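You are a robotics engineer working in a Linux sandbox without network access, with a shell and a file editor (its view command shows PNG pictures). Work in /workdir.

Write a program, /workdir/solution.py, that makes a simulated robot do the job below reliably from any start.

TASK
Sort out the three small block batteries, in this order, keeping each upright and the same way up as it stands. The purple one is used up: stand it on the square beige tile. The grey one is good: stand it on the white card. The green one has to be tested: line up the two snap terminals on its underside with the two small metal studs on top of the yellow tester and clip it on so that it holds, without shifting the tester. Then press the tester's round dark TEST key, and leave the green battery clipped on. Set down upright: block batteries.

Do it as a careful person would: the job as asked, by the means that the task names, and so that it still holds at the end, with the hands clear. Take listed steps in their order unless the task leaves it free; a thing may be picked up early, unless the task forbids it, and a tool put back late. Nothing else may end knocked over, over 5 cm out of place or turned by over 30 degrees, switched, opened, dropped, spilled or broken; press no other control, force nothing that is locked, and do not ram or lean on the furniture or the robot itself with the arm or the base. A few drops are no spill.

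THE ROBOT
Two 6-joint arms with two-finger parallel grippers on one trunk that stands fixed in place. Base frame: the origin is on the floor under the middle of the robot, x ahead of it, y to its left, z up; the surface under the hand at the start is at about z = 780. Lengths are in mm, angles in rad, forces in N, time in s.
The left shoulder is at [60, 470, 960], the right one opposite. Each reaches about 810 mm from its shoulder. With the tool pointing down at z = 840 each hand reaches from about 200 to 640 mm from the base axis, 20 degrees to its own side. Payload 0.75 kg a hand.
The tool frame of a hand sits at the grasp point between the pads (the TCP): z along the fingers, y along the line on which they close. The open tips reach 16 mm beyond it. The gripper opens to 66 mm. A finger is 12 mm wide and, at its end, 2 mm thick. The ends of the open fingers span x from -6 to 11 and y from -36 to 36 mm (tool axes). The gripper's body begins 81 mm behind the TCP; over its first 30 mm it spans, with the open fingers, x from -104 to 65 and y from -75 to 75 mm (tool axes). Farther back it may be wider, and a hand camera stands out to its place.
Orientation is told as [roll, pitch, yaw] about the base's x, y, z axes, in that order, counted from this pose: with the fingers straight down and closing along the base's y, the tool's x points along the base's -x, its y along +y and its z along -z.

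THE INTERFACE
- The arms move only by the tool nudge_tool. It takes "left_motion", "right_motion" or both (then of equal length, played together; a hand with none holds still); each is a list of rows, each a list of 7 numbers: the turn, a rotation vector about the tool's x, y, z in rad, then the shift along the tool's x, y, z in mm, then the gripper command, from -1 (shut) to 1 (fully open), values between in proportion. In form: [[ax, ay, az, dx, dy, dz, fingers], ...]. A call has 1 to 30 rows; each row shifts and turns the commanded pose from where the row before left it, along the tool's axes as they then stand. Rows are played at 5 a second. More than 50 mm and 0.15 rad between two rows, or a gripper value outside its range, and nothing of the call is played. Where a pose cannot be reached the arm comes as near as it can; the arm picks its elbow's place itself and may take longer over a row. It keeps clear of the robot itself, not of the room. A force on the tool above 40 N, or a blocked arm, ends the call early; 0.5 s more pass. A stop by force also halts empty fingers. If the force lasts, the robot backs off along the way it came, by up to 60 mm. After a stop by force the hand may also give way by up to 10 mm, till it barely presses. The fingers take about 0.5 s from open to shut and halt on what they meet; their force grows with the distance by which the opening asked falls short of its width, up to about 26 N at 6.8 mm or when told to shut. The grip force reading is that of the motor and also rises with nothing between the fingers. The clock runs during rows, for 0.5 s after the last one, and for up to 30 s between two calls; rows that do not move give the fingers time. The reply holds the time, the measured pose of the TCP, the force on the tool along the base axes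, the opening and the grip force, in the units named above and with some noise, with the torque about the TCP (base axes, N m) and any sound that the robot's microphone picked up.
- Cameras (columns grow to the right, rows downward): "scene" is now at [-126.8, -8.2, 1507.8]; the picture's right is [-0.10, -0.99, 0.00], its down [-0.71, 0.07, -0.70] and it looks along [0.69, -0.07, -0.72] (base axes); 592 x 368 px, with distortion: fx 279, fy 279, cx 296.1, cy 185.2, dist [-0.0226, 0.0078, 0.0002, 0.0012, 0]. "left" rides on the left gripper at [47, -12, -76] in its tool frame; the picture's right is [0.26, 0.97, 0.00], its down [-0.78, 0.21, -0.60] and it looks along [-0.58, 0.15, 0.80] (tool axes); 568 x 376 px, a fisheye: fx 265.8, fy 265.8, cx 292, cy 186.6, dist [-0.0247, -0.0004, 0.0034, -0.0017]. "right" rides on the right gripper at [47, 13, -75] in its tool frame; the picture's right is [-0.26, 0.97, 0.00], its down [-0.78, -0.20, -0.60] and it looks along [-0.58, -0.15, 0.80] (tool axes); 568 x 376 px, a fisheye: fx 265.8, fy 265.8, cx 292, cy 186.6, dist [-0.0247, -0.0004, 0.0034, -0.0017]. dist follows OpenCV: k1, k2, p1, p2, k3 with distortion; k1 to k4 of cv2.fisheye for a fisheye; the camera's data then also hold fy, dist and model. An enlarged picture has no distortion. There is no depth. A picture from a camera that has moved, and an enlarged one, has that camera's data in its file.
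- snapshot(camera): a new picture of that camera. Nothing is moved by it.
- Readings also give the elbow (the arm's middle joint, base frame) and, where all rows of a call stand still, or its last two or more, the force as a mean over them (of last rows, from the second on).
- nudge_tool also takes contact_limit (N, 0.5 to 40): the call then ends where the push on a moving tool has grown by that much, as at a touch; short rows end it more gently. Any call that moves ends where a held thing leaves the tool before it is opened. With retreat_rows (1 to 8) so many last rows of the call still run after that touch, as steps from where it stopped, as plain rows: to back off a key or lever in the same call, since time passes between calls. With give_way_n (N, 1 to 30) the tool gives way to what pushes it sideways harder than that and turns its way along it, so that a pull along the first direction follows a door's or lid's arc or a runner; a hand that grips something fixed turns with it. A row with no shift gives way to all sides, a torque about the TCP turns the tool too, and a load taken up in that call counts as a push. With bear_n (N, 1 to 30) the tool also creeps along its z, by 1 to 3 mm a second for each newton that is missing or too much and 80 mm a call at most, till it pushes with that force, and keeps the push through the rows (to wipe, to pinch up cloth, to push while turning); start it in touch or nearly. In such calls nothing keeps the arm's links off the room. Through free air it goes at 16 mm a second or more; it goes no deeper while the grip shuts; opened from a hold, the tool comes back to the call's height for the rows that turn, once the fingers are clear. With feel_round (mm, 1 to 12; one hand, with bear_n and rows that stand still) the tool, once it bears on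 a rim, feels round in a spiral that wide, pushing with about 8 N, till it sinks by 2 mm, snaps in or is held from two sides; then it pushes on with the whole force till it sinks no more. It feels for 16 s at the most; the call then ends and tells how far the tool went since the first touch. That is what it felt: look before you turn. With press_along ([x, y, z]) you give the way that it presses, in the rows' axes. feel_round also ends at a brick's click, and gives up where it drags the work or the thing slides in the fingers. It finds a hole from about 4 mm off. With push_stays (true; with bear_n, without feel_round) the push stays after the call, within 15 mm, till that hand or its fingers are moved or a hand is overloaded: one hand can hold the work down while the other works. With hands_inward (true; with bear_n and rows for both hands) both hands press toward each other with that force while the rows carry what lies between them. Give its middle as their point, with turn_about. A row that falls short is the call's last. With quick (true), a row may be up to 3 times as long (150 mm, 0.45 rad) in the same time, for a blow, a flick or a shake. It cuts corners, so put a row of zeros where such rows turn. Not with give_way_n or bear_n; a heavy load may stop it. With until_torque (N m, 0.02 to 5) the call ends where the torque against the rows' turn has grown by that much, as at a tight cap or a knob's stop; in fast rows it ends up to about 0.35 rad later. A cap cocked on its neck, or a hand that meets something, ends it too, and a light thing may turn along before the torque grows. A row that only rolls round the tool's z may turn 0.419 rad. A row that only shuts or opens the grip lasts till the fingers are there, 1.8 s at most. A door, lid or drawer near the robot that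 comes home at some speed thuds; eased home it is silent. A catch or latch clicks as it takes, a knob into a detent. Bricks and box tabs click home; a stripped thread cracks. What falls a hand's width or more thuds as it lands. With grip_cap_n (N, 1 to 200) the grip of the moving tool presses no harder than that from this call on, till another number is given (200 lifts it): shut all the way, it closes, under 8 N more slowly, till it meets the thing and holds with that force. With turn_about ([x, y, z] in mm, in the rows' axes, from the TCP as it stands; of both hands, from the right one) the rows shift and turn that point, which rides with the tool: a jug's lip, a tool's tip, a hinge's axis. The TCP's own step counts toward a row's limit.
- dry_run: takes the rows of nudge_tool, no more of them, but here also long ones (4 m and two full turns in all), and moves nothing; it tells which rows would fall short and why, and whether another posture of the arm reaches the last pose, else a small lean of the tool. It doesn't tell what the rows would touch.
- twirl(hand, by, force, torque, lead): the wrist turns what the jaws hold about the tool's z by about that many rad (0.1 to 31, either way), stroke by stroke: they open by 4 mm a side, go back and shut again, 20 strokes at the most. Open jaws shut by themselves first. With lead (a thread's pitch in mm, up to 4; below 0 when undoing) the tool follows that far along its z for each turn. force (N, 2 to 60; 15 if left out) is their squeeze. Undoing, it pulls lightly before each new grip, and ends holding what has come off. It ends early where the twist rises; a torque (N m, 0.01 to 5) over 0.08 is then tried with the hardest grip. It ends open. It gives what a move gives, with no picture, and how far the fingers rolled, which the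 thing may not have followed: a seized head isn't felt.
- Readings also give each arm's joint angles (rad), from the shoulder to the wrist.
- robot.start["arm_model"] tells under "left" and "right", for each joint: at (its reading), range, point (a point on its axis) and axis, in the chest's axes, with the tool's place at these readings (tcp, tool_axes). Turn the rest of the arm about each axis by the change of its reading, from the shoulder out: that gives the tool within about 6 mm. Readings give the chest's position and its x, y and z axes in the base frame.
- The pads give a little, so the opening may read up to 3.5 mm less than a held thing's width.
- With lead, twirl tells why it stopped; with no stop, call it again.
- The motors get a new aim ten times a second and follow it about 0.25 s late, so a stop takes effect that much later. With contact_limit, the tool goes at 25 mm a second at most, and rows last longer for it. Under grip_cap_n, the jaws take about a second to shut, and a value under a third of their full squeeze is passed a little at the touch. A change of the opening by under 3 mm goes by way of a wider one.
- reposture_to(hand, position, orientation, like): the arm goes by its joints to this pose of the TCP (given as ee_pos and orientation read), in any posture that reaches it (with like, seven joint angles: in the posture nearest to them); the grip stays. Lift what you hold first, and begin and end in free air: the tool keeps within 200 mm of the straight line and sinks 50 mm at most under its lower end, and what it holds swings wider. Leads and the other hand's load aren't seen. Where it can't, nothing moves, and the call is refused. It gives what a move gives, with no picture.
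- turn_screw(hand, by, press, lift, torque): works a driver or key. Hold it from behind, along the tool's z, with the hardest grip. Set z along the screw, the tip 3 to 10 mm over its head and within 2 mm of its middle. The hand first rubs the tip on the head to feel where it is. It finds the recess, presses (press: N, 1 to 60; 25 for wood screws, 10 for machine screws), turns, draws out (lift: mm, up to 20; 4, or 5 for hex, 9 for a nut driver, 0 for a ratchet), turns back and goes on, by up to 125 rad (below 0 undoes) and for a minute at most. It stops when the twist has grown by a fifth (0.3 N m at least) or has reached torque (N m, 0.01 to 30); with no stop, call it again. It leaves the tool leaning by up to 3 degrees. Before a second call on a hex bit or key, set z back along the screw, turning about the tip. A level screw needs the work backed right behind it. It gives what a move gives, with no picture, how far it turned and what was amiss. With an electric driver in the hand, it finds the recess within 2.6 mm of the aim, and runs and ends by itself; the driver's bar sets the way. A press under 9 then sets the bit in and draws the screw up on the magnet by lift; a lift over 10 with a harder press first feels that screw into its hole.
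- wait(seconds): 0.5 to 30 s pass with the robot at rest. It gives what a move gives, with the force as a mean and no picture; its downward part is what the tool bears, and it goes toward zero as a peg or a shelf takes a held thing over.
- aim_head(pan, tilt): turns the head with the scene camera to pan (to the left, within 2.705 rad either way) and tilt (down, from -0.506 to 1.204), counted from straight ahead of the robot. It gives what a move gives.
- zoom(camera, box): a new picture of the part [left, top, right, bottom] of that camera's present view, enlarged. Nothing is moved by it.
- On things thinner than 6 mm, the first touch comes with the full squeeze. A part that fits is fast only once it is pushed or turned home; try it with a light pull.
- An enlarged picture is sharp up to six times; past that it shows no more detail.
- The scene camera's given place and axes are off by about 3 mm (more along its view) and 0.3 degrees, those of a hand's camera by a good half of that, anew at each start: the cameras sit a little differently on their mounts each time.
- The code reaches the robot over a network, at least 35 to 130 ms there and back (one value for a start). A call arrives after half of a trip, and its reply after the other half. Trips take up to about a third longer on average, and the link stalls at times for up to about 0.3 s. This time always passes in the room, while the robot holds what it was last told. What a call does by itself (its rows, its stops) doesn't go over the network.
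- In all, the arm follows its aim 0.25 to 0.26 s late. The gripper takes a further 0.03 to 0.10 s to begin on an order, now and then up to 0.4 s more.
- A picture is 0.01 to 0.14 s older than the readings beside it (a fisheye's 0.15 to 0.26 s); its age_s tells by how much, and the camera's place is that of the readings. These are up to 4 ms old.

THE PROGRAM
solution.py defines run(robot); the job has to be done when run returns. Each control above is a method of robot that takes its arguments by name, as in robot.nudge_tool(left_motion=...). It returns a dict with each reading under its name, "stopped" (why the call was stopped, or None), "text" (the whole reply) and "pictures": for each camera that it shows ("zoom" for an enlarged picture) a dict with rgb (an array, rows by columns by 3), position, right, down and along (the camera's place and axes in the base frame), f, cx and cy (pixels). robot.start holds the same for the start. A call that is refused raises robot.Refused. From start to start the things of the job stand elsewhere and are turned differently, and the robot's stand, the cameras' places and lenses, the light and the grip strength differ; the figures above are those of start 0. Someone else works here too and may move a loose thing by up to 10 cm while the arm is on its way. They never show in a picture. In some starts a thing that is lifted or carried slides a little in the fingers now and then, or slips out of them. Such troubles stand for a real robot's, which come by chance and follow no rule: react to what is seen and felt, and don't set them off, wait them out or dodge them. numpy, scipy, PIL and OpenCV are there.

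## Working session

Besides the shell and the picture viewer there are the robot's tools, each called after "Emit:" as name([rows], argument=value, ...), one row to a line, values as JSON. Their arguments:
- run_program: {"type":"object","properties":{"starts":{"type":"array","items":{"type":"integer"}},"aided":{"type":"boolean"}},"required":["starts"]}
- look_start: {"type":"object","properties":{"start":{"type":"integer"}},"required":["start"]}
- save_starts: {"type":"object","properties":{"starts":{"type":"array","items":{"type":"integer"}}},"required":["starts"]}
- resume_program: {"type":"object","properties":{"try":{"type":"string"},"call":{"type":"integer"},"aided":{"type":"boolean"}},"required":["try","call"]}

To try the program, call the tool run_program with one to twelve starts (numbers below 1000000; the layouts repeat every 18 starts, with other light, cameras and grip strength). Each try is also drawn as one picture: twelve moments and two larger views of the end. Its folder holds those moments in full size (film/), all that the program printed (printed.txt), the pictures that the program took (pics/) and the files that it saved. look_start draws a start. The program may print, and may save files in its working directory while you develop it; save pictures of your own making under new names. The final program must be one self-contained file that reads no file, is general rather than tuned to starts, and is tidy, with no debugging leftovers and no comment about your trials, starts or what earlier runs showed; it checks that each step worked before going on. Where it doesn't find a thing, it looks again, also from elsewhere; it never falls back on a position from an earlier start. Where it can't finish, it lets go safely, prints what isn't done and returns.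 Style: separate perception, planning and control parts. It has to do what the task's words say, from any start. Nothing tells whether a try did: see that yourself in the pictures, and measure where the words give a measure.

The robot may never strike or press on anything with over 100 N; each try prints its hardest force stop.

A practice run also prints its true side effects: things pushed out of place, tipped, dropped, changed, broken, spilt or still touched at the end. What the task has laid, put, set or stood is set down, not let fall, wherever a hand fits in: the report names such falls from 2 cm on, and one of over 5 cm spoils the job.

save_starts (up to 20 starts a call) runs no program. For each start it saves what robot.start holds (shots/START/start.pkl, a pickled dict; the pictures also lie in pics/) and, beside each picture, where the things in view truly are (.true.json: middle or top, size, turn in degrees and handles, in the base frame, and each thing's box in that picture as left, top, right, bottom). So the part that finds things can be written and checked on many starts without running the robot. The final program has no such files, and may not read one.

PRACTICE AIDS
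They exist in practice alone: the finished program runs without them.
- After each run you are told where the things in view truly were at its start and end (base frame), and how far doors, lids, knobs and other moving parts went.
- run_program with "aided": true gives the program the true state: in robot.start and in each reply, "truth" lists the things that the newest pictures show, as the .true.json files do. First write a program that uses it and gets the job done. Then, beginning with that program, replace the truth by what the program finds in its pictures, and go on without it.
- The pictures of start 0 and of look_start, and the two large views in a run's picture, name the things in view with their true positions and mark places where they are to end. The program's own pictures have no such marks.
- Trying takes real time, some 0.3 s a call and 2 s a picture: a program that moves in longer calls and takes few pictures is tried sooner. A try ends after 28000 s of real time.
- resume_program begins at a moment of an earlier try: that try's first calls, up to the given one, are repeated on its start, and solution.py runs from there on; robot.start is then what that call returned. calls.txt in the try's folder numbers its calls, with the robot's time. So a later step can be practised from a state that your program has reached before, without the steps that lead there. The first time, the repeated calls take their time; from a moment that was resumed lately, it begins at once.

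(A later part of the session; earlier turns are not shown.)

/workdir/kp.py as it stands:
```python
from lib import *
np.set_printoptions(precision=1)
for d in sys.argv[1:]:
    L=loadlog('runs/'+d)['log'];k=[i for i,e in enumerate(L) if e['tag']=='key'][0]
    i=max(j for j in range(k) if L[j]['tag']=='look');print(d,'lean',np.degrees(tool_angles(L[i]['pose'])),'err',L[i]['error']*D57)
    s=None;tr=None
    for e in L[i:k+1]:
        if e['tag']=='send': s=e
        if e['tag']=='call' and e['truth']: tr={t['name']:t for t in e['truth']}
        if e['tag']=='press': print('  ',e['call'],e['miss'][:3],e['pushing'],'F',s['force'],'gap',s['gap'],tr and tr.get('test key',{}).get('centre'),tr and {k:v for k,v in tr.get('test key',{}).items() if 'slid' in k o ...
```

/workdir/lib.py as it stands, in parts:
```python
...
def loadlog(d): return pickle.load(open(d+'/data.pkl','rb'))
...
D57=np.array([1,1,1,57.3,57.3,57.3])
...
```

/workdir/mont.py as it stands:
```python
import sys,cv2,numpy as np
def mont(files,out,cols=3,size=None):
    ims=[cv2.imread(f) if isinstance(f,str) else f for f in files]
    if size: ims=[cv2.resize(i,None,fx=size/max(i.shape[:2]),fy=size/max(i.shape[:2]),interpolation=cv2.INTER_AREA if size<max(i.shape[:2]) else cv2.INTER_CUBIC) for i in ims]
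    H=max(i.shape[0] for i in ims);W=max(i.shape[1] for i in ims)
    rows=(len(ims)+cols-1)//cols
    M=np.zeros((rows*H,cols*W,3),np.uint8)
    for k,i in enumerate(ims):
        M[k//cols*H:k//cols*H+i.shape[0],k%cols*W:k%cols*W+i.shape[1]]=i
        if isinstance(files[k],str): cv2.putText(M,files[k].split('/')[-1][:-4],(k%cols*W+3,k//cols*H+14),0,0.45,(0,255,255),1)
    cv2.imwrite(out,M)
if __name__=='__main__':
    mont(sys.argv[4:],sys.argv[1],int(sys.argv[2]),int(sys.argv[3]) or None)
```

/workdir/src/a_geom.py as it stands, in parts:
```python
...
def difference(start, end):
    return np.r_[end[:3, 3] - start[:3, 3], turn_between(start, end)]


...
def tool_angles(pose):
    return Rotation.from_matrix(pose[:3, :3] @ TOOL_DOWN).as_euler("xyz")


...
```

Emit:
run_program(starts=[37,45,46,47,48,49,50,51,52,53,54,55], aided=true)

```text
start 37: the program ran to its end; ended at 198 s after 188 calls; force stops 0; side effects: none; picture: runs/017_start37/film.png
truly, at the start (base frame, mm): purple block battery middle [340.0, 185.0, 803.0], turned -52.0 degrees; ceramic tile middle [391.0, 300.0, 784.0], turned -42.0 degrees; grey block battery middle [328.0, -145.0, 803.0], turned 67.0 degrees; job card middle [304.0, -257.0, 780.0], turned -130.0 degrees; fuse and battery tester middle [397.0, -3.0, 795.0], turned 163.0 degrees; test key middle [370.0, -18.0, 806.0], slid to -0.0 (shut 0.0, open 2.0); spare heat sink middle [530.0, 310.0, 791.0], turned -90.0 degrees; sleeved earth link middle [551.0, 113.0, 783.0], turned -161.0 degrees; tuner board middle [570.0, 196.0, 786.0], turned 180.0 degrees; thermal paste tin middle [515.0, 395.0, 789.0], turned 180.0 degrees; green block battery middle [410.0, -110.0, 803.0], turned 180.0 degrees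; solder reel middle [644.0, 90.0, 813.0], turned 180.0 degrees; spare 2 A fuse middle [510.0, -105.0, 783.0], turned 144.0 degrees; brass wool pot middle [660.0, 0.0, 800.0], turned 180.0 degrees; paste spreader middle [550.0, 480.0, 784.0], turned 156.0 degrees; soldering iron middle [750.0, 35.0, 825.0], turned -90.0 degrees
truly, at the end (base frame, mm): purple block battery middle [392.0, 299.0, 811.0], turned -40.0 degrees; ceramic tile middle [391.0, 300.0, 784.0], turned -42.0 degrees; grey block battery middle [304.0, -257.0, 804.0], turned 40.0 degrees; job card middle [304.0, -257.0, 780.0], turned -130.0 degrees; fuse and battery tester middle [397.0, -3.0, 795.0], turned 163.0 degrees; bass speaker box middle [560.0, -588.0, 814.0], turned 180.0 degrees; paste spreader middle [550.0, 480.0, 784.0], turned 156.0 degrees; thermal paste tin middle [515.0, 395.0, 789.0], turned 180.0 degrees; button board middle [580.0, 680.0, 786.0], turned -163.0 degrees; cord cover plate middle [622.0, -417.0, 818.0], turned 164.0 degrees; spare heat sink middle [530.0, 310.0, 791.0], turned -90.0 degrees; sleeved mains lead middle [638.0, -395.0, 826.0]; flux brush middle [355.0, -940.0, 786.0], turned 180.0 degrees; backlight strip middle [655.0, 430.0, 787.0], turned 180.0 degrees; ink pad middle [640.0, 780.0, 785.0], turned -167.0 degrees; mains connector middle [653.0, -368.0, 808.0], turned 180.0 degrees
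truly, parts that move: test key slides from 0 (shut) to 2 (open) mm: -0 at the start, -0 to 1.5 on the way, -0 at the end; board holder jaw slides from 0 (shut) to 22 (open) mm: -0 at the start, -0 to -0 on the way, -0 at the end
  clip [148] [ 0.8  1.5  1.1  0.8 -0.7 -0.1] 0.0 heard: snap
  key [177] [ 1.1  0.7 -0.1  0.5 -0.4  0.1] None heard: click
The job is done.

start 45: the program ran to its end; ended at 285 s after 280 calls; force stops 0; side effects: none; picture: runs/017_start45/film.png
truly, at the start (base frame, mm): purple block battery middle [502.0, 93.0, 803.0], turned -107.0 degrees; ceramic tile middle [348.0, 135.0, 784.0], turned 164.0 degrees; grey block battery middle [436.0, -382.0, 803.0], turned 84.0 degrees; job card middle [291.0, -432.0, 780.0], turned -22.0 degrees; fuse and battery tester middle [444.0, -54.0, 795.0], turned -50.0 degrees; test key middle [475.0, -57.0, 806.0], slid to -0.0 (shut 0.0, open 2.0); green block battery middle [460.0, -210.0, 803.0], turned 180.0 degrees; button board middle [630.0, 580.0, 786.0], turned -163.0 degrees; ink pad middle [690.0, 680.0, 785.0], turned -167.0 degrees; relay board middle [630.0, -290.0, 788.0], turned 166.0 degrees; paste spreader middle [600.0, 380.0, 784.0], turned 156.0 degrees; thermal paste tin middle [565.0, 295.0, 789.0], turned 180.0 degrees; cord cover plate middle [672.0, -517.0, 818.0], turned 164.0 degrees; mains connector middle [703.0, -468.0, 808.0], turned 180.0 degrees; spare capacitor middle [610.0, 981.0, 872.0], turned 171.0 degrees; board holder jaw middle [770.0, -229.0, 822.0], slid to -0.0 (shut 0.0, open 22.0)
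truly, at the end (base frame, mm): purple block battery middle [350.0, 133.0, 811.0], turned -140.0 degrees; ceramic tile middle [348.0, 135.0, 784.0], turned 164.0 degrees; grey block battery middle [331.0, -515.0, 804.0], turned 80.0 degrees; job card middle [330.0, -515.0, 780.0], turned -20.0 degrees; fuse and battery tester middle [444.0, -54.0, 795.0], turned -50.0 degrees; test key middle [475.0, -56.0, 806.0], slid to -0.0 (shut 0.0, open 2.0); bass speaker box middle [610.0, -688.0, 814.0], turned 180.0 degrees; button board middle [630.0, 580.0, 786.0], turned -163.0 degrees; cord cover plate middle [672.0, -517.0, 818.0], turned 164.0 degrees; paste spreader middle [600.0, 380.0, 784.0], turned 156.0 degrees; ink pad middle [690.0, 680.0, 785.0], turned -167.0 degrees; thermal paste tin middle [565.0, 295.0, 789.0], turned 180.0 degrees
truly, parts that move: test key slides from 0 (shut) to 2 (open) mm: -0 at the start, -0 to 1.5 on the way, -0 at the end; board holder jaw slides from 0 (shut) to 22 (open) mm: -0 at the start, -0 to -0 on the way, -0 at the end
 slid [85] [ 1.3 -0.1 12.6 -0.  39.8  0. ]
Trouble: the grey battery has slid too far in the fingers.
 slid [106] [ 0.2 -0.   0.8 -0.  -4.6  0. ]
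 slid [111] [-2.1 -0.2  6.5 -0.1  7.9  0. ]
  clip [239] [ 0.4  0.3  0.5  0.1 -0.3  0.1] 4.0 heard: snap
  key [269] [ 0.1 -0.3 -0.7  0.3 -0.1  0.4] None heard: click
The job is done.

start 46: the program ran to its end; ended at 218 s after 199 calls; force stops 0; side effects: none; picture: runs/017_start46/film.png
truly, at the start (base frame, mm): purple block battery middle [290.0, 60.0, 803.0], turned 169.0 degrees; ceramic tile middle [339.0, 257.0, 784.0], turned -23.0 degrees; grey block battery middle [451.0, -336.0, 803.0], turned 84.0 degrees; job card middle [359.0, -342.0, 780.0], turned -64.0 degrees; fuse and battery tester middle [421.0, -31.0, 795.0], turned 51.0 degrees; test key middle [418.0, 0.0, 806.0], slid to -0.0 (shut 0.0, open 2.0); green block battery middle [410.0, -210.0, 803.0], turned 180.0 degrees; sleeved earth link middle [551.0, 13.0, 783.0], turned -161.0 degrees; spare heat sink middle [530.0, 210.0, 791.0], turned -90.0 degrees; tuner board middle [570.0, 96.0, 786.0], turned 180.0 degrees; relay board middle [580.0, -290.0, 788.0], turned 166.0 degrees; spare 2 A fuse middle [510.0, -205.0, 783.0], turned 144.0 degrees; thermal paste tin middle [515.0, 295.0, 789.0], turned 180.0 degrees; cord cover plate middle [622.0, -517.0, 818.0], turned 164.0 degrees; mains connector middle [653.0, -468.0, 808.0], turned 180.0 degrees; solder reel middle [644.0, -10.0, 813.0], turned 180.0 degrees
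truly, at the end (base frame, mm): purple block battery middle [340.0, 256.0, 811.0], turned -140.0 degrees; ceramic tile middle [339.0, 257.0, 784.0], turned -23.0 degrees; grey block battery middle [359.0, -341.0, 804.0], turned 100.0 degrees; job card middle [359.0, -342.0, 780.0], turned -64.0 degrees; fuse and battery tester middle [420.0, -33.0, 795.0], turned 52.0 degrees; test key middle [416.0, -2.0, 806.0], slid to -0.0 (shut 0.0, open 2.0); bass speaker box middle [560.0, -688.0, 814.0], turned 180.0 degrees; button board middle [580.0, 580.0, 786.0], turned -163.0 degrees; cord cover plate middle [622.0, -517.0, 818.0], turned 164.0 degrees; ink pad middle [640.0, 680.0, 785.0], turned -167.0 degrees; paste spreader middle [550.0, 380.0, 784.0], turned 156.0 degrees; mains connector middle [653.0, -468.0, 808.0], turned 180.0 degrees; thermal paste tin middle [515.0, 295.0, 789.0], turned 180.0 degrees
truly, parts that move: test key slides from 0 (shut) to 2 (open) mm: -0 at the start, -0 to 1.5 on the way, -0 at the end; board holder jaw slides from 0 (shut) to 22 (open) mm: -0 at the start, -0 to -0 on the way, -0 at the end
 slid [84] [-1.3 -0.4  2.2 -0.2  3.8 -0. ]
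  clip [157] [-0.4 -1.   0.5  0.3 -0.3 -0.2] 0.0 heard: snap
  key [188] [-0.3  0.2 -1.5  0.2 -0.2  0.4] None heard: click
The job is done.

start 47: the program ran to its end; ended at 207 s after 197 calls; force stops 0; side effects: none; picture: runs/017_start47/film.png
truly, at the start (base frame, mm): purple block battery middle [417.0, 172.0, 803.0], turned 9.0 degrees; ceramic tile middle [399.0, 269.0, 784.0], turned 122.0 degrees; grey block battery middle [476.0, -214.0, 803.0], turned 33.0 degrees; job card middle [308.0, -254.0, 780.0], turned 103.0 degrees; fuse and battery tester middle [358.0, -20.0, 795.0], turned 73.0 degrees; test key middle [343.0, 7.0, 806.0], slid to -0.0 (shut 0.0, open 2.0); green block battery middle [460.0, -160.0, 803.0], turned 180.0 degrees; spare heat sink middle [580.0, 260.0, 791.0], turned -90.0 degrees; sleeved earth link middle [601.0, 63.0, 783.0], turned -161.0 degrees; thermal paste tin middle [565.0, 345.0, 789.0], turned 180.0 degrees; tuner board middle [620.0, 146.0, 786.0], turned 180.0 degrees; spare 2 A fuse middle [560.0, -155.0, 783.0], turned 144.0 degrees; spare 5 A fuse middle [600.0, -155.0, 783.0], turned -160.0 degrees; relay board middle [630.0, -240.0, 788.0], turned 166.0 degrees; paste spreader middle [600.0, 430.0, 784.0], turned 156.0 degrees; solder reel middle [694.0, 40.0, 813.0], turned 180.0 degrees
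truly, at the end (base frame, mm): purple block battery middle [400.0, 269.0, 811.0], turned 60.0 degrees; ceramic tile middle [399.0, 269.0, 784.0], turned 122.0 degrees; grey block battery middle [310.0, -255.0, 804.0], turned 119.0 degrees; job card middle [308.0, -254.0, 780.0], turned 103.0 degrees; fuse and battery tester middle [358.0, -20.0, 795.0], turned 73.0 degrees; test key middle [343.0, 8.0, 806.0], slid to -0.0 (shut 0.0, open 2.0); bass speaker box middle [610.0, -638.0, 814.0], turned 180.0 degrees; button board middle [630.0, 630.0, 786.0], turned -163.0 degrees; paste spreader middle [600.0, 430.0, 784.0], turned 156.0 degrees; thermal paste tin middle [565.0, 345.0, 789.0], turned 180.0 degrees; cord cover plate middle [672.0, -467.0, 818.0], turned 164.0 degrees; ink pad middle [690.0, 730.0, 785.0], turned -167.0 degrees; flux brush middle [405.0, -990.0, 786.0], turned 180.0 degrees
truly, parts that move: test key slides from 0 (shut) to 2 (open) mm: -0 at the start, -0 to 1.5 on the way, -0 at the end; board holder jaw slides from 0 (shut) to 22 (open) mm: -0 at the start, -0 to -0 on the way, -0 at the end
  clip [153] [ 0.5  0.2  0.6  0.4 -0.3  0.3] 0.0 heard: snap
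  key [186] [ 0.5 -0.8 -5.6 -0.6 -0.2  0.3] None heard: click
The job is done.

start 48: the program ran to its end; ended at 207 s after 189 calls; force stops 0; side effects: none; picture: runs/017_start48/film.png
truly, at the start (base frame, mm): purple block battery middle [442.0, 225.0, 803.0], turned 70.0 degrees; ceramic tile middle [338.0, 298.0, 784.0], turned 67.0 degrees; grey block battery middle [423.0, -254.0, 803.0], turned -102.0 degrees; job card middle [352.0, -345.0, 780.0], turned 132.0 degrees; fuse and battery tester middle [370.0, 25.0, 795.0], turned 86.0 degrees; test key middle [349.0, 48.0, 806.0], slid to -0.0 (shut 0.0, open 2.0); green block battery middle [460.0, -160.0, 803.0], turned 180.0 degrees; sleeved earth link middle [601.0, 63.0, 783.0], turned -161.0 degrees; spare heat sink middle [580.0, 260.0, 791.0], turned -90.0 degrees; tuner board middle [620.0, 146.0, 786.0], turned 180.0 degrees; thermal paste tin middle [565.0, 345.0, 789.0], turned 180.0 degrees; solder reel middle [694.0, 40.0, 813.0], turned 180.0 degrees; brass wool pot middle [710.0, -50.0, 800.0], turned 180.0 degrees; relay board middle [630.0, -240.0, 788.0], turned 166.0 degrees
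truly, at the end (base frame, mm): purple block battery middle [340.0, 296.0, 811.0], turned 60.0 degrees; ceramic tile middle [338.0, 298.0, 784.0], turned 67.0 degrees; grey block battery middle [352.0, -344.0, 804.0], turned -80.0 degrees; job card middle [352.0, -345.0, 780.0], turned 132.0 degrees; fuse and battery tester middle [370.0, 25.0, 795.0], turned 86.0 degrees; test key middle [350.0, 48.0, 806.0], slid to -0.0 (shut 0.0, open 2.0); bass speaker box middle [610.0, -638.0, 814.0], turned 180.0 degrees; button board middle [630.0, 630.0, 786.0], turned -163.0 degrees; cord cover plate middle [672.0, -467.0, 818.0], turned 164.0 degrees; paste spreader middle [600.0, 430.0, 784.0], turned 156.0 degrees; thermal paste tin middle [565.0, 345.0, 789.0], turned 180.0 degrees; ink pad middle [690.0, 730.0, 785.0], turned -167.0 degrees; flux brush middle [405.0, -990.0, 786.0], turned 180.0 degrees
truly, parts that move: test key slides from 0 (shut) to 2 (open) mm: -0 at the start, -0 to 1.5 on the way, -0 at the end; board holder jaw slides from 0 (shut) to 22 (open) mm: -0 at the start, -0 to -0 on the way, -0 at the end
  clip [148] [ 0.3 -0.2  0.3 -0.1 -0.1 -0.1] 0.0 heard: snap
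  key [178] [ 0.4  0.   1.6 -0.2 -0.7 -0. ] None heard: click
The job is done.

start 49: the program ran to its end; ended at 214 s after 198 calls; force stops 0; side effects: none; picture: runs/017_start49/film.png
truly, at the start (base frame, mm): purple block battery middle [498.0, 119.0, 803.0], turned 56.0 degrees; ceramic tile middle [348.0, 208.0, 784.0], turned -81.0 degrees; grey block battery middle [508.0, -167.0, 803.0], turned 60.0 degrees; job card middle [423.0, -290.0, 780.0], turned 17.0 degrees; fuse and battery tester middle [379.0, -89.0, 795.0], turned -113.0 degrees; test key middle [391.0, -118.0, 806.0], slid to -0.0 (shut 0.0, open 2.0); green block battery middle [460.0, -210.0, 803.0], turned 180.0 degrees; spare 2 A fuse middle [560.0, -205.0, 783.0], turned 144.0 degrees; spare 5 A fuse middle [600.0, -205.0, 783.0], turned -160.0 degrees; relay board middle [630.0, -290.0, 788.0], turned 166.0 degrees; spare heat sink middle [580.0, 210.0, 791.0], turned -90.0 degrees; sleeved earth link middle [601.0, 13.0, 783.0], turned -161.0 degrees; tuner board middle [620.0, 96.0, 786.0], turned 180.0 degrees; thermal paste tin middle [565.0, 295.0, 789.0], turned 180.0 degrees; brass wool pot middle [710.0, -100.0, 800.0], turned 180.0 degrees; cord cover plate middle [672.0, -517.0, 818.0], turned 164.0 degrees
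truly, at the end (base frame, mm): purple block battery middle [350.0, 206.0, 811.0], turned 61.0 degrees; ceramic tile middle [348.0, 208.0, 784.0], turned -81.0 degrees; grey block battery middle [423.0, -288.0, 804.0], turned 40.0 degrees; job card middle [423.0, -290.0, 780.0], turned 17.0 degrees; fuse and battery tester middle [379.0, -89.0, 795.0], turned -113.0 degrees; test key middle [391.0, -118.0, 806.0], slid to -0.0 (shut 0.0, open 2.0); bass speaker box middle [610.0, -688.0, 814.0], turned 180.0 degrees; button board middle [630.0, 580.0, 786.0], turned -163.0 degrees; cord cover plate middle [672.0, -517.0, 818.0], turned 164.0 degrees; paste spreader middle [600.0, 380.0, 784.0], turned 156.0 degrees; ink pad middle [690.0, 680.0, 785.0], turned -167.0 degrees; thermal paste tin middle [565.0, 295.0, 789.0], turned 180.0 degrees
truly, parts that move: test key slides from 0 (shut) to 2 (open) mm: -0 at the start, -0 to 1.5 on the way, -0 at the end; board holder jaw slides from 0 (shut) to 22 (open) mm: -0 at the start, -0 to -0 on the way, -0 at the end
  clip [156] [ 0.6  0.2  1.8 -0.   0.2 -0.3] 0.0 heard: snap
  key [187] [ 1.8  1.5 -4.1  0.5 -0.4 -0.4] None heard: click
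The job is done.

start 50: the program ran to its end; ended at 215 s after 194 calls; force stops 0; side effects: none; picture: runs/017_start50/film.png
truly, at the start (base frame, mm): purple block battery middle [393.0, 78.0, 803.0], turned 19.0 degrees; ceramic tile middle [409.0, 221.0, 784.0], turned 55.0 degrees; grey block battery middle [462.0, -199.0, 803.0], turned 85.0 degrees; job card middle [454.0, -284.0, 780.0], turned 42.0 degrees; fuse and battery tester middle [472.0, -38.0, 795.0], turned -58.0 degrees; green block battery middle [460.0, -160.0, 803.0], turned 180.0 degrees; spare 2 A fuse middle [560.0, -155.0, 783.0], turned 144.0 degrees; sleeved earth link middle [601.0, 63.0, 783.0], turned -161.0 degrees; spare 5 A fuse middle [600.0, -155.0, 783.0], turned -160.0 degrees; relay board middle [630.0, -240.0, 788.0], turned 166.0 degrees; spare heat sink middle [580.0, 260.0, 791.0], turned -90.0 degrees; tuner board middle [620.0, 146.0, 786.0], turned 180.0 degrees; thermal paste tin middle [565.0, 345.0, 789.0], turned 180.0 degrees; solder reel middle [694.0, 40.0, 813.0], turned 180.0 degrees; brass wool pot middle [710.0, -50.0, 800.0], turned 180.0 degrees
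truly, at the end (base frame, mm): purple block battery middle [412.0, 220.0, 811.0], turned 41.0 degrees; ceramic tile middle [409.0, 221.0, 784.0], turned 55.0 degrees; grey block battery middle [453.0, -286.0, 804.0], turned 40.0 degrees; job card middle [454.0, -284.0, 780.0], turned 42.0 degrees; fuse and battery tester middle [472.0, -38.0, 795.0], turned -58.0 degrees; test key middle [503.0, -45.0, 806.0], slid to -0.0 (shut 0.0, open 2.0); bass speaker box middle [610.0, -638.0, 814.0], turned 180.0 degrees; button board middle [630.0, 630.0, 786.0], turned -163.0 degrees; paste spreader middle [600.0, 430.0, 784.0], turned 156.0 degrees; thermal paste tin middle [565.0, 345.0, 789.0], turned 180.0 degrees; cord cover plate middle [672.0, -467.0, 818.0], turned 164.0 degrees; sleeved mains lead middle [688.0, -445.0, 826.0]; ink pad middle [690.0, 730.0, 785.0], turned -167.0 degrees
truly, parts that move: test key slides from 0 (shut) to 2 (open) mm: -0 at the start, -0 to 1.5 on the way, -0 at the end; board holder jaw slides from 0 (shut) to 22 (open) mm: -0 at the start, -0 to -0 on the way, -0 at the end
 slid [30] [ 0.4  0.6 14.3  0.4 37.6 -0. ]
  clip [152] [-0.3  1.1  1.1  0.1 -0.  -0.2] 0.0 heard: snap
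  key [183] [ 0.6  0.5 -1.9  0.5  0.  -0.2] None heard: click
The job is done.

start 51: the program ran to its end; ended at 212 s after 208 calls; force stops 0; side effects: none; picture: runs/017_start51/film.png
truly, at the start (base frame, mm): purple block battery middle [507.0, 53.0, 803.0], turned -161.0 degrees; ceramic tile middle [442.0, 239.0, 784.0], turned 112.0 degrees; grey block battery middle [390.0, -288.0, 803.0], turned -45.0 degrees; job card middle [384.0, -468.0, 780.0], turned 170.0 degrees; fuse and battery tester middle [427.0, -99.0, 795.0], turned 94.0 degrees; test key middle [404.0, -79.0, 806.0], slid to -0.0 (shut 0.0, open 2.0); green block battery middle [460.0, -210.0, 803.0], turned 180.0 degrees; sleeved earth link middle [601.0, 13.0, 783.0], turned -161.0 degrees; spare heat sink middle [580.0, 210.0, 791.0], turned -90.0 degrees; tuner board middle [620.0, 96.0, 786.0], turned 180.0 degrees; thermal paste tin middle [565.0, 295.0, 789.0], turned 180.0 degrees; relay board middle [630.0, -290.0, 788.0], turned 166.0 degrees; solder reel middle [694.0, -10.0, 813.0], turned 180.0 degrees
truly, at the end (base frame, mm): purple block battery middle [444.0, 234.0, 811.0], turned -120.0 degrees; ceramic tile middle [442.0, 239.0, 784.0], turned 112.0 degrees; grey block battery middle [385.0, -467.0, 804.0], turned -80.0 degrees; job card middle [384.0, -468.0, 780.0], turned 170.0 degrees; fuse and battery tester middle [428.0, -98.0, 795.0], turned 93.0 degrees; test key middle [405.0, -77.0, 806.0], slid to -0.0 (shut 0.0, open 2.0); bass speaker box middle [610.0, -688.0, 814.0], turned 180.0 degrees; cord cover plate middle [672.0, -517.0, 818.0], turned 164.0 degrees; button board middle [630.0, 580.0, 786.0], turned -163.0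 degrees; paste spreader middle [600.0, 380.0, 784.0], turned 156.0 degrees; ink pad middle [690.0, 680.0, 785.0], turned -167.0 degrees
truly, parts that move: test key slides from 0 (shut) to 2 (open) mm: -0 at the start, -0 to 1.5 on the way, -0 at the end; board holder jaw slides from 0 (shut) to 22 (open) mm: -0 at the start, -0 to -0 on the way, -0 at the end
 slid [34] [-0.9 -0.6 -0.2 -0.2  4.9  0.2]
  clip [165] [ 0.7  0.6  0.3  0.4 -0.5  0.2] 0.0 heard: snap
  key [197] [ 1.1 -1.  -4.5 -0.1 -0.5 -0. ] None heard: click
The job is done.

start 52: the program ran to its end; ended at 210 s after 192 calls; force stops 0; side effects: none; picture: runs/017_start52/film.png
truly, at the start (base frame, mm): purple block battery middle [389.0, 111.0, 803.0], turned 54.0 degrees; ceramic tile middle [456.0, 293.0, 784.0], turned -167.0 degrees; grey block battery middle [503.0, -289.0, 803.0], turned 109.0 degrees; job card middle [397.0, -410.0, 780.0], turned 41.0 degrees; fuse and battery tester middle [462.0, -62.0, 795.0], turned 36.0 degrees; green block battery middle [460.0, -160.0, 803.0], turned 180.0 degrees; sleeved earth link middle [601.0, 63.0, 783.0], turned -161.0 degrees; tuner board middle [620.0, 146.0, 786.0], turned 180.0 degrees; spare heat sink middle [580.0, 260.0, 791.0], turned -90.0 degrees; solder reel middle [694.0, 40.0, 813.0], turned 180.0 degrees; thermal paste tin middle [565.0, 345.0, 789.0], turned 180.0 degrees; brass wool pot middle [710.0, -50.0, 800.0], turned 180.0 degrees; relay board middle [630.0, -240.0, 788.0], turned 166.0 degrees
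truly, at the end (base frame, mm): purple block battery middle [457.0, 292.0, 811.0], turned 60.0 degrees; ceramic tile middle [456.0, 293.0, 784.0], turned -167.0 degrees; grey block battery middle [397.0, -410.0, 804.0], turned 100.0 degrees; job card middle [397.0, -410.0, 780.0], turned 41.0 degrees; fuse and battery tester middle [462.0, -62.0, 795.0], turned 36.0 degrees; test key middle [467.0, -31.0, 806.0], slid to -0.0 (shut 0.0, open 2.0); bass speaker box middle [610.0, -638.0, 814.0], turned 180.0 degrees; button board middle [630.0, 630.0, 786.0], turned -163.0 degrees; paste spreader middle [600.0, 430.0, 784.0], turned 156.0 degrees; cord cover plate middle [672.0, -467.0, 818.0], turned 164.0 degrees; thermal paste tin middle [565.0, 345.0, 789.0], turned 180.0 degrees; ink pad middle [690.0, 730.0, 785.0], turned -167.0 degrees; flux brush middle [405.0, -990.0, 786.0], turned 180.0 degrees
truly, parts that move: test key slides from 0 (shut) to 2 (open) mm: -0 at the start, -0 to 1.5 on the way, -0 at the end; cooling fan rotor turns from 0 (shut) to 360 (open) degrees: -0 at the start, -0 to -0 on the way, -0 at the end; board holder jaw slides from 0 (shut) to 22 (open) mm: -0 at the start, -0 to -0 on the way, -0 at the end
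  clip [152] [ 0.5 -0.3  1.7  0.1 -0.2  0. ] 0.0 heard: snap
  key [181] [ 0.2 -0.4 -1.   0.1 -0.3  0.1] None heard: click
The job is done.

start 53: the program ran to its end; ended at 199 s after 190 calls; force stops 0; side effects: none; picture: runs/017_start53/film.png
truly, at the start (base frame, mm): purple block battery middle [488.0, 247.0, 803.0], turned 128.0 degrees; ceramic tile middle [382.0, 212.0, 784.0], turned 171.0 degrees; grey block battery middle [414.0, -203.0, 803.0], turned 4.0 degrees; job card middle [372.0, -274.0, 780.0], turned -28.0 degrees; fuse and battery tester middle [453.0, -11.0, 795.0], turned -86.0 degrees; green block battery middle [460.0, -110.0, 803.0], turned 180.0 degrees; sleeved earth link middle [601.0, 113.0, 783.0], turned -161.0 degrees; spare heat sink middle [580.0, 310.0, 791.0], turned -90.0 degrees; tuner board middle [620.0, 196.0, 786.0], turned 180.0 degrees; thermal paste tin middle [565.0, 395.0, 789.0], turned 180.0 degrees; solder reel middle [694.0, 90.0, 813.0], turned 180.0 degrees
truly, at the end (base frame, mm): purple block battery middle [383.0, 211.0, 811.0], turned 140.0 degrees; ceramic tile middle [382.0, 212.0, 784.0], turned 171.0 degrees; grey block battery middle [373.0, -275.0, 804.0], turned -41.0 degrees; job card middle [372.0, -274.0, 780.0], turned -28.0 degrees; fuse and battery tester middle [453.0, -11.0, 795.0], turned -86.0 degrees; test key middle [477.0, -31.0, 806.0], slid to -0.0 (shut 0.0, open 2.0); bass speaker box middle [610.0, -588.0, 814.0], turned 180.0 degrees; paste spreader middle [600.0, 480.0, 784.0], turned 156.0 degrees; thermal paste tin middle [565.0, 395.0, 789.0], turned 180.0 degrees; button board middle [630.0, 680.0, 786.0], turned -163.0 degrees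; flux brush middle [405.0, -940.0, 786.0], turned 180.0 degrees; cord cover plate middle [672.0, -417.0, 818.0], turned 164.0 degrees; spare heat sink middle [580.0, 310.0, 791.0], turned -90.0 degrees
truly, parts that move: test key slides from 0 (shut) to 2 (open) mm: -0 at the start, -0 to 1.5 on the way, -0 at the end; board holder jaw slides from 0 (shut) to 22 (open) mm: -0 at the start, -0 to -0 on the way, -0 at the end
  clip [150] [ 0.1  0.8  0.6  0.4 -0.6  0.3] 0.0 heard: snap
  key [179] [ 0.2 -0.3 -0.6 -0.  -0.2 -0.1] None heard: click
The job is done.

start 54: the program ran to its end; ended at 221 s after 202 calls; force stops 0; side effects: none; picture: runs/017_start54/film.png
truly, at the start (base frame, mm): purple block battery middle [443.0, 288.0, 803.0], turned -97.0 degrees; ceramic tile middle [310.0, 207.0, 784.0], turned 115.0 degrees; grey block battery middle [432.0, -216.0, 803.0], turned -76.0 degrees; job card middle [356.0, -297.0, 780.0], turned 100.0 degrees; fuse and battery tester middle [435.0, -1.0, 795.0], turned 72.0 degrees; test key middle [421.0, 27.0, 806.0], slid to -0.0 (shut 0.0, open 2.0); green block battery middle [460.0, -160.0, 803.0], turned 180.0 degrees; spare 2 A fuse middle [560.0, -155.0, 783.0], turned 144.0 degrees; spare 5 A fuse middle [600.0, -155.0, 783.0], turned -160.0 degrees; relay board middle [630.0, -240.0, 788.0], turned 166.0 degrees; spare heat sink middle [580.0, 260.0, 791.0], turned -90.0 degrees; sleeved earth link middle [601.0, 63.0, 783.0], turned -161.0 degrees; tuner board middle [620.0, 146.0, 786.0], turned 180.0 degrees; thermal paste tin middle [565.0, 345.0, 789.0], turned 180.0 degrees; brass wool pot middle [710.0, -50.0, 800.0], turned 180.0 degrees; board holder jaw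 middle [770.0, -179.0, 822.0], slid to -0.0 (shut 0.0, open 22.0)
truly, at the end (base frame, mm): purple block battery middle [310.0, 205.0, 811.0], turned -121.0 degrees; ceramic tile middle [310.0, 207.0, 784.0], turned 115.0 degrees; grey block battery middle [355.0, -297.0, 804.0], turned -60.0 degrees; job card middle [356.0, -297.0, 780.0], turned 100.0 degrees; fuse and battery tester middle [435.0, -1.0, 795.0], turned 72.0 degrees; test key middle [421.0, 27.0, 806.0], slid to -0.0 (shut 0.0, open 2.0); bass speaker box middle [610.0, -638.0, 814.0], turned 180.0 degrees; button board middle [630.0, 630.0, 786.0], turned -163.0 degrees; paste spreader middle [600.0, 430.0, 784.0], turned 156.0 degrees; cord cover plate middle [672.0, -467.0, 818.0], turned 164.0 degrees; thermal paste tin middle [565.0, 345.0, 789.0], turned 180.0 degrees; flux brush middle [405.0, -990.0, 786.0], turned 180.0 degrees; ink pad middle [690.0, 730.0, 785.0], turned -167.0 degrees
truly, parts that move: test key slides from 0 (shut) to 2 (open) mm: -0 at the start, -0 to 1.5 on the way, -0 at the end; board holder jaw slides from 0 (shut) to 22 (open) mm: -0 at the start, -0 to -0 on the way, -0 at the end
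 slid [34] [-1.6  0.4  3.2  0.1  7.4  0.1]
 slid [79] [-2.2 -0.1  2.9  0.   5.1 -0.1]
  clip [156] [-0.6 -0.   0.1  0.4 -0.5  0. ] 0.0 heard: snap
  key [191] [-0.1  0.  -2.3 -0.7 -0.5  0.1] None heard: click
The job is done.

start 55: the program ran to its end; ended at 202 s after 190 calls; force stops 0; side effects: none; picture: runs/017_start55/film.png
truly, at the start (base frame, mm): purple block battery middle [340.0, 185.0, 803.0], turned -52.0 degrees; ceramic tile middle [391.0, 300.0, 784.0], turned -42.0 degrees; grey block battery middle [328.0, -145.0, 803.0], turned 67.0 degrees; job card middle [304.0, -257.0, 780.0], turned -130.0 degrees; fuse and battery tester middle [397.0, -3.0, 795.0], turned 163.0 degrees; test key middle [370.0, -18.0, 806.0], slid to -0.0 (shut 0.0, open 2.0); green block battery middle [410.0, -110.0, 803.0], turned 180.0 degrees; sleeved earth link middle [551.0, 113.0, 783.0], turned -161.0 degrees; spare heat sink middle [530.0, 310.0, 791.0], turned -90.0 degrees; tuner board middle [570.0, 196.0, 786.0], turned 180.0 degrees; thermal paste tin middle [515.0, 395.0, 789.0], turned 180.0 degrees; solder reel middle [644.0, 90.0, 813.0], turned 180.0 degrees; brass wool pot middle [660.0, 0.0, 800.0], turned 180.0 degrees; relay board middle [580.0, -190.0, 788.0], turned 166.0 degrees
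truly, at the end (base frame, mm): purple block battery middle [392.0, 298.0, 811.0], turned -40.0 degrees; ceramic tile middle [391.0, 300.0, 784.0], turned -42.0 degrees; grey block battery middle [306.0, -256.0, 804.0], turned 40.0 degrees; job card middle [304.0, -257.0, 780.0], turned -130.0 degrees; fuse and battery tester middle [400.0, -1.0, 795.0], turned 163.0 degrees; test key middle [373.0, -15.0, 806.0], slid to -0.0 (shut 0.0, open 2.0); bass speaker box middle [560.0, -588.0, 814.0], turned 180.0 degrees; paste spreader middle [550.0, 480.0, 784.0], turned 156.0 degrees; button board middle [580.0, 680.0, 786.0], turned -163.0 degrees; thermal paste tin middle [515.0, 395.0, 789.0], turned 180.0 degrees; cord cover plate middle [622.0, -417.0, 818.0], turned 164.0 degrees; sleeved mains lead middle [638.0, -395.0, 826.0]; flux brush middle [355.0, -940.0, 786.0], turned 180.0 degrees; spare heat sink middle [530.0, 310.0, 791.0], turned -90.0 degrees; backlight strip middle [655.0, 430.0, 787.0], turned 180.0 degrees; ink pad middle [640.0, 780.0, 785.0], turned -167.0 degrees
truly, parts that move: test key slides from 0 (shut) to 2 (open) mm: -0 at the start, -0 to 1.5 on the way, -0 at the end; board holder jaw slides from 0 (shut) to 22 (open) mm: -0 at the start, -0 to -0 on the way, -0 at the end
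  clip [146] [ 1.   0.7  1.1  0.3 -0.6 -0. ] 0.0 heard: snap
  key [179] [ 0.2 -0.1 -4.2  0.6 -0.6 -0.2] None heard: click
The job is done.
```

```bash
cd /workdir; cat > ts.py <<'EOF'
from lib import *
np.set_printoptions(precision=1)
for d in sys.argv[1:]:
    L=loadlog(d)['log'];last=None;ph='';s=None;out=[];first=None
    for i,e in enumerate(L):
        if e['tag']=='grasp': ph=e['shape'][:5]
        if e['tag']=='clip': ph='after snap'
        if e['tag']=='world' and ph=='after snap': ph='key'
        if e['tag']=='key': ph='after key'
        if e['tag']=='call' and e['truth']:
            t=[t for t in e['truth'] if 'tester' in t['name']]
            if t:
                c=np.r_[t[0]['centre'][:2],t[0]['yaw']]
                if last is not None and np.abs(c-last).max()>0.5: out.append('%d %s %s'%(e['call'],ph,(c-last).astype(int)))
                last=c;first=c if first is None else first
    if out: print(d[-12:],'total',last-first,' | '.join(out))
EOF
python3 ts.py runs/013* runs/014* runs/017*; python3 kp.py 017_start55 017_start46 | cut -c1-100
```

```text
/013_start12 total [1. 0. 0.] 178 after key [1 0 0]
/013_start15 total [1. 0. 0.] 205 after key [1 0 0]
/013_start18 total [ 0. -1.  0.] 161 after snap [ 0 -1  0]
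/014_start21 total [ 0. -1.  0.] 192 after key [ 0 -1  0]
/014_start24 total [-1. -1.  0.] 156 green [-1 -1  0] | 157 after snap [-1  0  0] | 191 after key [1 0 0]
/014_start26 total [0. 0. 1.] 192 after key [0 0 1]
/014_start28 total [-1. -1.  0.] 150 green [-1 -1  0]
/017_start46 total [-1. -2.  1.] 159 after snap [-1 -1  1] | 190 after key [ 0 -1  0]
/017_start51 total [ 1.  1. -1.] 167 after snap [1 0 0] | 195 key [ 0  1 -1]
/017_start55 total [3. 2. 0.] 146 green [2 1 0] | 148 after snap [1 1 0]
017_start55 lean [ -0.  -10.   55.4] err [-1.2 -8.4 -4.3 -1.3  1.7  2.5]
   167 [ 0.  -0.1 10.8] 0.0 F [1.6 4.4 5.5] gap 0.0 [373.0, -16.0, 806.0] {}
   168 [ 0.2 -0.4  9.2] 0.0 F [1.7 4.5 5.7] gap 0.0 [373.0, -16.0, 806.0] {}
   169 [ 0.3 -0.4  6.6] 0.0 F [2.  2.6 5.3] gap 0.0 [373.0, -16.0, 806.0] {}
   170 [-0.7 -0.   4.4] 0.0 F [ 0.7 -0.3  5.1] gap 0.0 [373.0, -16.0, 806.0] {}
   171 [0.3 0.2 2. ] 0.0 F [2.6 4.4 4.7] gap 0.0 [373.0, -16.0, 806.0] {}
   172 [0.2 0.4 0.8] 0.0 F [0.4 0.7 4.7] gap 0.0 [373.0, -16.0, 806.0] {}
   173 [ 0.  -0.5 -1.4] 0.0 F [0.1 0.5 4.8] gap 0.0 [373.0, -16.0, 806.0] {}
   174 [ 0.5 -0.2 -2.6] 0.0 F [-0.7  0.8  5.3] gap 0.0 [373.0, -16.0, 806.0] {}
   175 [ 0.1 -0.3 -3.8] 0.0 F [1.6 0.6 6.1] gap 0.0 [373.0, -16.0, 805.0] {}
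   176 [ 0.2 -0.2 -4.1] 0.0 F [ 4.4  5.6 12. ] gap 0.0 [373.0, -15.0, 805.0] {}
   177 [ 0.2 -0.2 -4.2] 2.0 F [ 1.2 -1.4 13. ] gap 0.0 [373.0, -15.0, 805.0] {}
   178 [ 0.2 -0.1 -4.2] 4.0 F [ 8.3  8.5 16. ] gap 0.0 [373.0, -15.0, 805.0] {}
   179 [ 0.1 -0.2 -4.2] 6.0 F [-1.1 -3.8 12.1] gap 0.0 [373.0, -15.0, 805.0] {}
017_start46 lean [  0.1 -10.3  53. ] err [-11.   -2.4  -2.5  -1.7   2.2   2.2]
   179 [ 0.  -0.2  8.1] 0.0 F [-4.9 -5.8  2.9] gap 0.0 [416.0, -2.0, 806.0] {}
   180 [ 0.  -0.3  7.8] 0.0 F [-0.2  0.6  3.9] gap 0.0 [416.0, -2.0, 806.0] {}
   181 [-0.7 -2.1  1.5] 2.0 F [-4.3 -5.7  2.4] gap 0.0 [416.0, -2.0, 806.0] {}
   182 [-0.3  0.4  0.5] 0.0 F [4.1 4.5 5.3] gap 0.0 [416.0, -2.0, 806.0] {}
   183 [-0.3  0.4 -0. ] 0.0 F [3.5 4.7 6. ] gap 0.0 [416.0, -2.0, 806.0] {}
   184 [-0.4  0.4 -1.3] 2.0 F [ 8.  10.  10.5] gap 0.0 [416.0, -2.0, 805.0] {}
   185 [-0.4  0.3 -1.3] 0.0 F [-1.2 -0.5  9.6] gap 0.0 [416.0, -2.0, 805.0] {}
   186 [-0.3  0.4 -1.4] 2.0 F [ 7.1  8.9 13.9] gap 0.0 [416.0, -2.0, 805.0] {}
   187 [-0.3  0.4 -1.5] 4.0 F [10.6 15.8 16.1] gap 0.0 [416.0, -2.0, 805.0] {}
   188 [-0.4  0.2 -1.5] 6.0 F [-7.1 -6.1 13.4] gap 0.0 [416.0, -2.0, 805.0] {}
```

```bash
cd /workdir; cat > cp.py <<'EOF'
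from lib import *
np.set_printoptions(precision=1)
for d in sys.argv[1:]:
    L=loadlog('runs/'+d)['log'];k=[i for i,e in enumerate(L) if e['tag']=='clip'][0]
    i=max(j for j in range(k) if L[j]['tag']=='look');p0=L[i]['pose'];print(d,'lean',np.degrees(tool_angles(p0)))
    tr={};n=0
    for e in L[i:]:
        if e['tag']=='call' and e['truth']: tr={t['name']:t for t in e['truth']};hd=e['extra']
        if e['tag']=='send':
            g=tr.get('green block battery',{});t=tr.get('fuse and battery tester',{})
            print('  ',e['call'],difference(p0,e['pose'])*D57,'ways',e['ways'].astype(int),'F',e['force'],'T',t.get('centre',[0,0])[:2],'G',g.get('centre'),g.get('tilt'),hd)
            n+=e['call']>L[k]['call']
            if n>3: break
EOF
python3 cp.py 017_start55 017_start46 014_start24 | cut -c1-190
```

```text
017_start55 lean [  0.3 -26.3  73.7]
   140 [-0.3  0.1  0.4  0.1  0.1  0.1] ways [-1  1 -1  1  1 -1] F [-10.4 -11.5  -0.7] T [397.0, -3.0] G [430.0, 18.0, 839.0] 1 []
   141 [ 1.3  0.9 -0.5  0.6 -0.1 -0.4] ways [-1  1  1  1 -1  1] F [4.5 6.2 4.5] T [397.0, -3.0] G [431.0, 19.0, 838.0] 1 []
   142 [ 1.4  0.1 -1.4  0.4 -0.1 -0.6] ways [ 1  1  1 -1 -1  1] F [0.9 1.7 3.6] T [397.0, -3.0] G [432.0, 18.0, 838.0] 1 []
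   143 [ 0.1  0.7 -2.   0.3 -0.1 -0.5] ways [ 1  1  1 -1 -1  1] F [ 0.1 -1.2  3. ] T [397.0, -3.0] G [430.0, 19.0, 837.0] 1 []
   144 [-1.8 -0.3 -5.9 -0.2  0.  -0.3] ways [ 1  1  1 -1 -1  1] F [3.6 2.8 5.2] T [397.0, -3.0] G [428.0, 18.0, 833.0] 1 []
   145 [ -2.2  -1.  -10.   -0.5   0.1  -0.2] ways [-1  1  1  1 -1 -1] F [-7.4 -6.4  5.1] T [397.0, -3.0] G [428.0, 17.0, 829.0] 1 []
   146 [ 1.2  1.1 -9.4  0.3 -0.7 -0.4] ways [-1  1 -1  1 -1 -1] F [-7.6 -6.5  4.4] T [399.0, -2.0] G [431.0, 19.0, 830.0] 0 ['heard: snap']
   147 [ 1.3  1.2 -9.6  0.2 -0.6 -0.5] ways [-1  1 -1  1 -1 -1] F [-1.4  0.6  9. ] T [399.0, -2.0] G [432.0, 19.0, 830.0] 0 []
   148 [ 2.7  1.9 -8.9  0.4 -1.  -0.1] ways [-1  1 -1  1 -1 -1] F [-2.  -0.2  2.7] T [400.0, -1.0] G [433.0, 20.0, 830.0] 0 []
   149 [ 2.9  1.9 -8.9  0.5 -0.8 -0.3] ways [-1  1 -1  1 -1 -1] F [-11.3 -11.9   0.5] T [400.0, -1.0] G [433.0, 20.0, 830.0] 0 []
   150 [ 2.8  1.6 79.  -0.  -0.5 -0.5] ways [-1 -1 -1 -1  1  1] F [-1.8 -1.8 -9. ] T [400.0, -1.0] G [433.0, 20.0, 830.0] 0 []
017_start46 lean [ 0.5  0.  51.1]
   151 [-0.2 -0.  -0.7  0.   0.   0. ] ways [-1  1  1  1 -1 -1] F [5.2 5.7 3.2] T [421.0, -31.0] G [428.0, -69.0, 838.0] 1 []
   152 [ 0.5  0.1 -1.6  0.3 -0.1  0. ] ways [-1  1  1  1 -1 -1] F [-0.6 -0.9  2.2] T [421.0, -31.0] G [429.0, -69.0, 837.0] 1 []
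   153 [-0.3 -0.6 -3.   0.   0.  -0. ] ways [-1  1  1  1 -1 -1] F [4.9 6.4 4.7] T [421.0, -31.0] G [428.0, -70.0, 836.0] 1 []
   154 [ 0.3 -1.2 -4.1  0.3 -0.   0.1] ways [-1  1  1  1 -1 -1] F [4.  4.9 4.4] T [421.0, -31.0] G [429.0, -70.0, 835.0] 1 []
   155 [-0.5 -0.4 -5.3  0.1 -0.1 -0.5] ways [ 1  1  1  1 -1  1] F [-0.4 -1.4  4.7] T [421.0, -31.0] G [428.0, -70.0, 833.0] 1 []
   156 [ 0.7 -0.9 -5.6  0.2 -0.1 -0.5] ways [-1  1  1  1 -1 -1] F [0.8 1.1 4.8] T [421.0, -31.0] G [429.0, -70.0, 833.0] 1 []
   157 [-0.2 -1.6 -9.3  0.3 -0.2 -0.5] ways [-1  1  1  1 -1 -1] F [ 8.7 10.5  8.6] T [421.0, -31.0] G [429.0, -71.0, 829.0] 1 ['heard: snap']
   158 [-0.2 -1.5 -9.3  0.4 -0.2 -0.6] ways [-1  1  1  1 -1 -1] F [14.3 15.7 12.5] T [421.0, -31.0] G [429.0, -71.0, 829.0] 1 []
   159 [-0.8 -1.9 -9.   0.2 -0.1  0.1] ways [-1  1  1  1 -1 -1] F [4.6 5.5 6.4] T [420.0, -32.0] G [428.0, -71.0, 830.0] 1 []
   160 [-0.6 -2.1 -9.2  0.2 -0.1 -0.2] ways [-1  1  1  1 -1 -1] F [-5.6 -4.6  2.9] T [420.0, -32.0] G [428.0, -71.0, 830.0] 0 []
   161 [-0.4 -2.4 81.7 -0.1  0.1 -0.6] ways [-1 -1 -1 -1  1  1] F [-2.3 -2.3 -8.8] T [420.0, -32.0] G [428.0, -71.0, 830.0] 0 []
014_start24 lean [ 0.4 -0.4 11.9]
   151 [-0.6  0.  -0.7  0.1  0.1 -0.4] ways [ 1  1  1  1 -1  1] F [1.9 2.  3.5] T [396.0, -115.0] G [376.0, -149.0, 840.0] 1 []
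   152 [ 1.6 -1.5 -2.   0.1  0.1 -0.3] ways [-1  1  1  1 -1 -1] F [-0.6  0.9  5.5] T [396.0, -115.0] G [378.0, -151.0, 839.0] 1 []
   153 [ 1.  -0.8 -2.9  0.3  0.  -0.3] ways [ 1  1  1  1 -1  1] F [3.8 2.6 4.9] T [396.0, -115.0] G [377.0, -150.0, 838.0] 1 []
   154 [ 1.2 -0.4 -5.   0.5 -0.2 -0.1] ways [ 1  1  1  1 -1 -1] F [3.2 2.2 5. ] T [396.0, -115.0] G [377.0, -149.0, 836.0] 1 []
   155 [ 0.7 -1.8 -8.7  0.1  0.2 -0. ] ways [-1  1  1  1 -1 -1] F [-4.5 -3.4  1.7] T [396.0, -115.0] G [377.0, -151.0, 832.0] 1 []
   156 [ -0.1  -1.8 -10.8  -0.1   0.3  -0.3] ways [ 1  1  1  1 -1  1] F [-4.8 -6.2  3.1] T [395.0, -116.0] G [376.0, -151.0, 830.0] 0 ['heard: snap']
   157 [ -0.   -1.5 -11.5   0.1   0.1  -0.5] ways [ 1  1  1  1 -1  1] F [-2.1 -3.8  8.3] T [394.0, -116.0] G [376.0, -151.0, 830.0] 0 []
   158 [ -0.   -1.5 -11.3   0.1   0.1  -0.4] ways [ 1  1  1  1 -1  1] F [-1.  -1.2  3.6] T [394.0, -116.0] G [376.0, -151.0, 830.0] 0 []
   159 [ -0.3  -1.  -11.4   0.1   0.2  -0.5] ways [ 1  1  1  1 -1  1] F [-0.2 -0.7  2.7] T [394.0, -116.0] G [376.0, -151.0, 830.0] 0 []
   160 [-0.6  1.3 86.4  0.5 -0.4  0.3] ways [ 1 -1 -1 -1  1  1] F [ 2.1  2.1 -7.2] T [394.0, -116.0] G [376.0, -151.0, 830.0] 0 []
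```

```bash
cd /workdir; cat > ds.py <<'EOF'
from lib import *
np.set_printoptions(precision=1)
rows=[];steps=[]
for d in sys.argv[1:]:
    L=loadlog(d)['log']
    for k in [i for i,e in enumerate(L) if e['tag']=='clip']:
        i=max(j for j in range(k) if L[j]['tag']=='look')
        m=np.array([e['miss'][:3] for e in L[i:k] if e['tag']=='press'])
        lat=np.hypot(m[:,0],m[:,1]);dz=-np.diff(m[:,2]);steps+=list(dz)
        rows.append((lat[-2],lat[-1],np.hypot(*(m[-1]-m[-2])[:2]),m[-2,2],m[-1,2],len(m)))
R=np.array(rows)
for k,n in enumerate(['lat before','lat at snap','lat move in last','z before','z snap','steps']): print(n,np.percentile(R[:,k],[0,10,50,90,97,100]))
print('dz',np.percentile(steps,[0,10,25,50,75,90,97,100]))
EOF
python3 ds.py runs/013* runs/014* runs/015* runs/017*
```

```text
lat before [0.1 0.4 0.9 2.  2.3 2.8]
lat at snap [0.1 0.2 0.6 1.2 1.5 1.6]
lat move in last [0.  0.3 0.8 2.2 2.8 4. ]
z before [-2.6 -0.7  0.7  3.   3.9  4.2]
z snap [-2.4 -1.3 -0.3  1.2  2.   2.7]
steps [4.  5.  6.5 8.  8.  8. ]
dz [-0.6  0.1  0.7  1.5  2.4  3.4  4.2  5.1]
```

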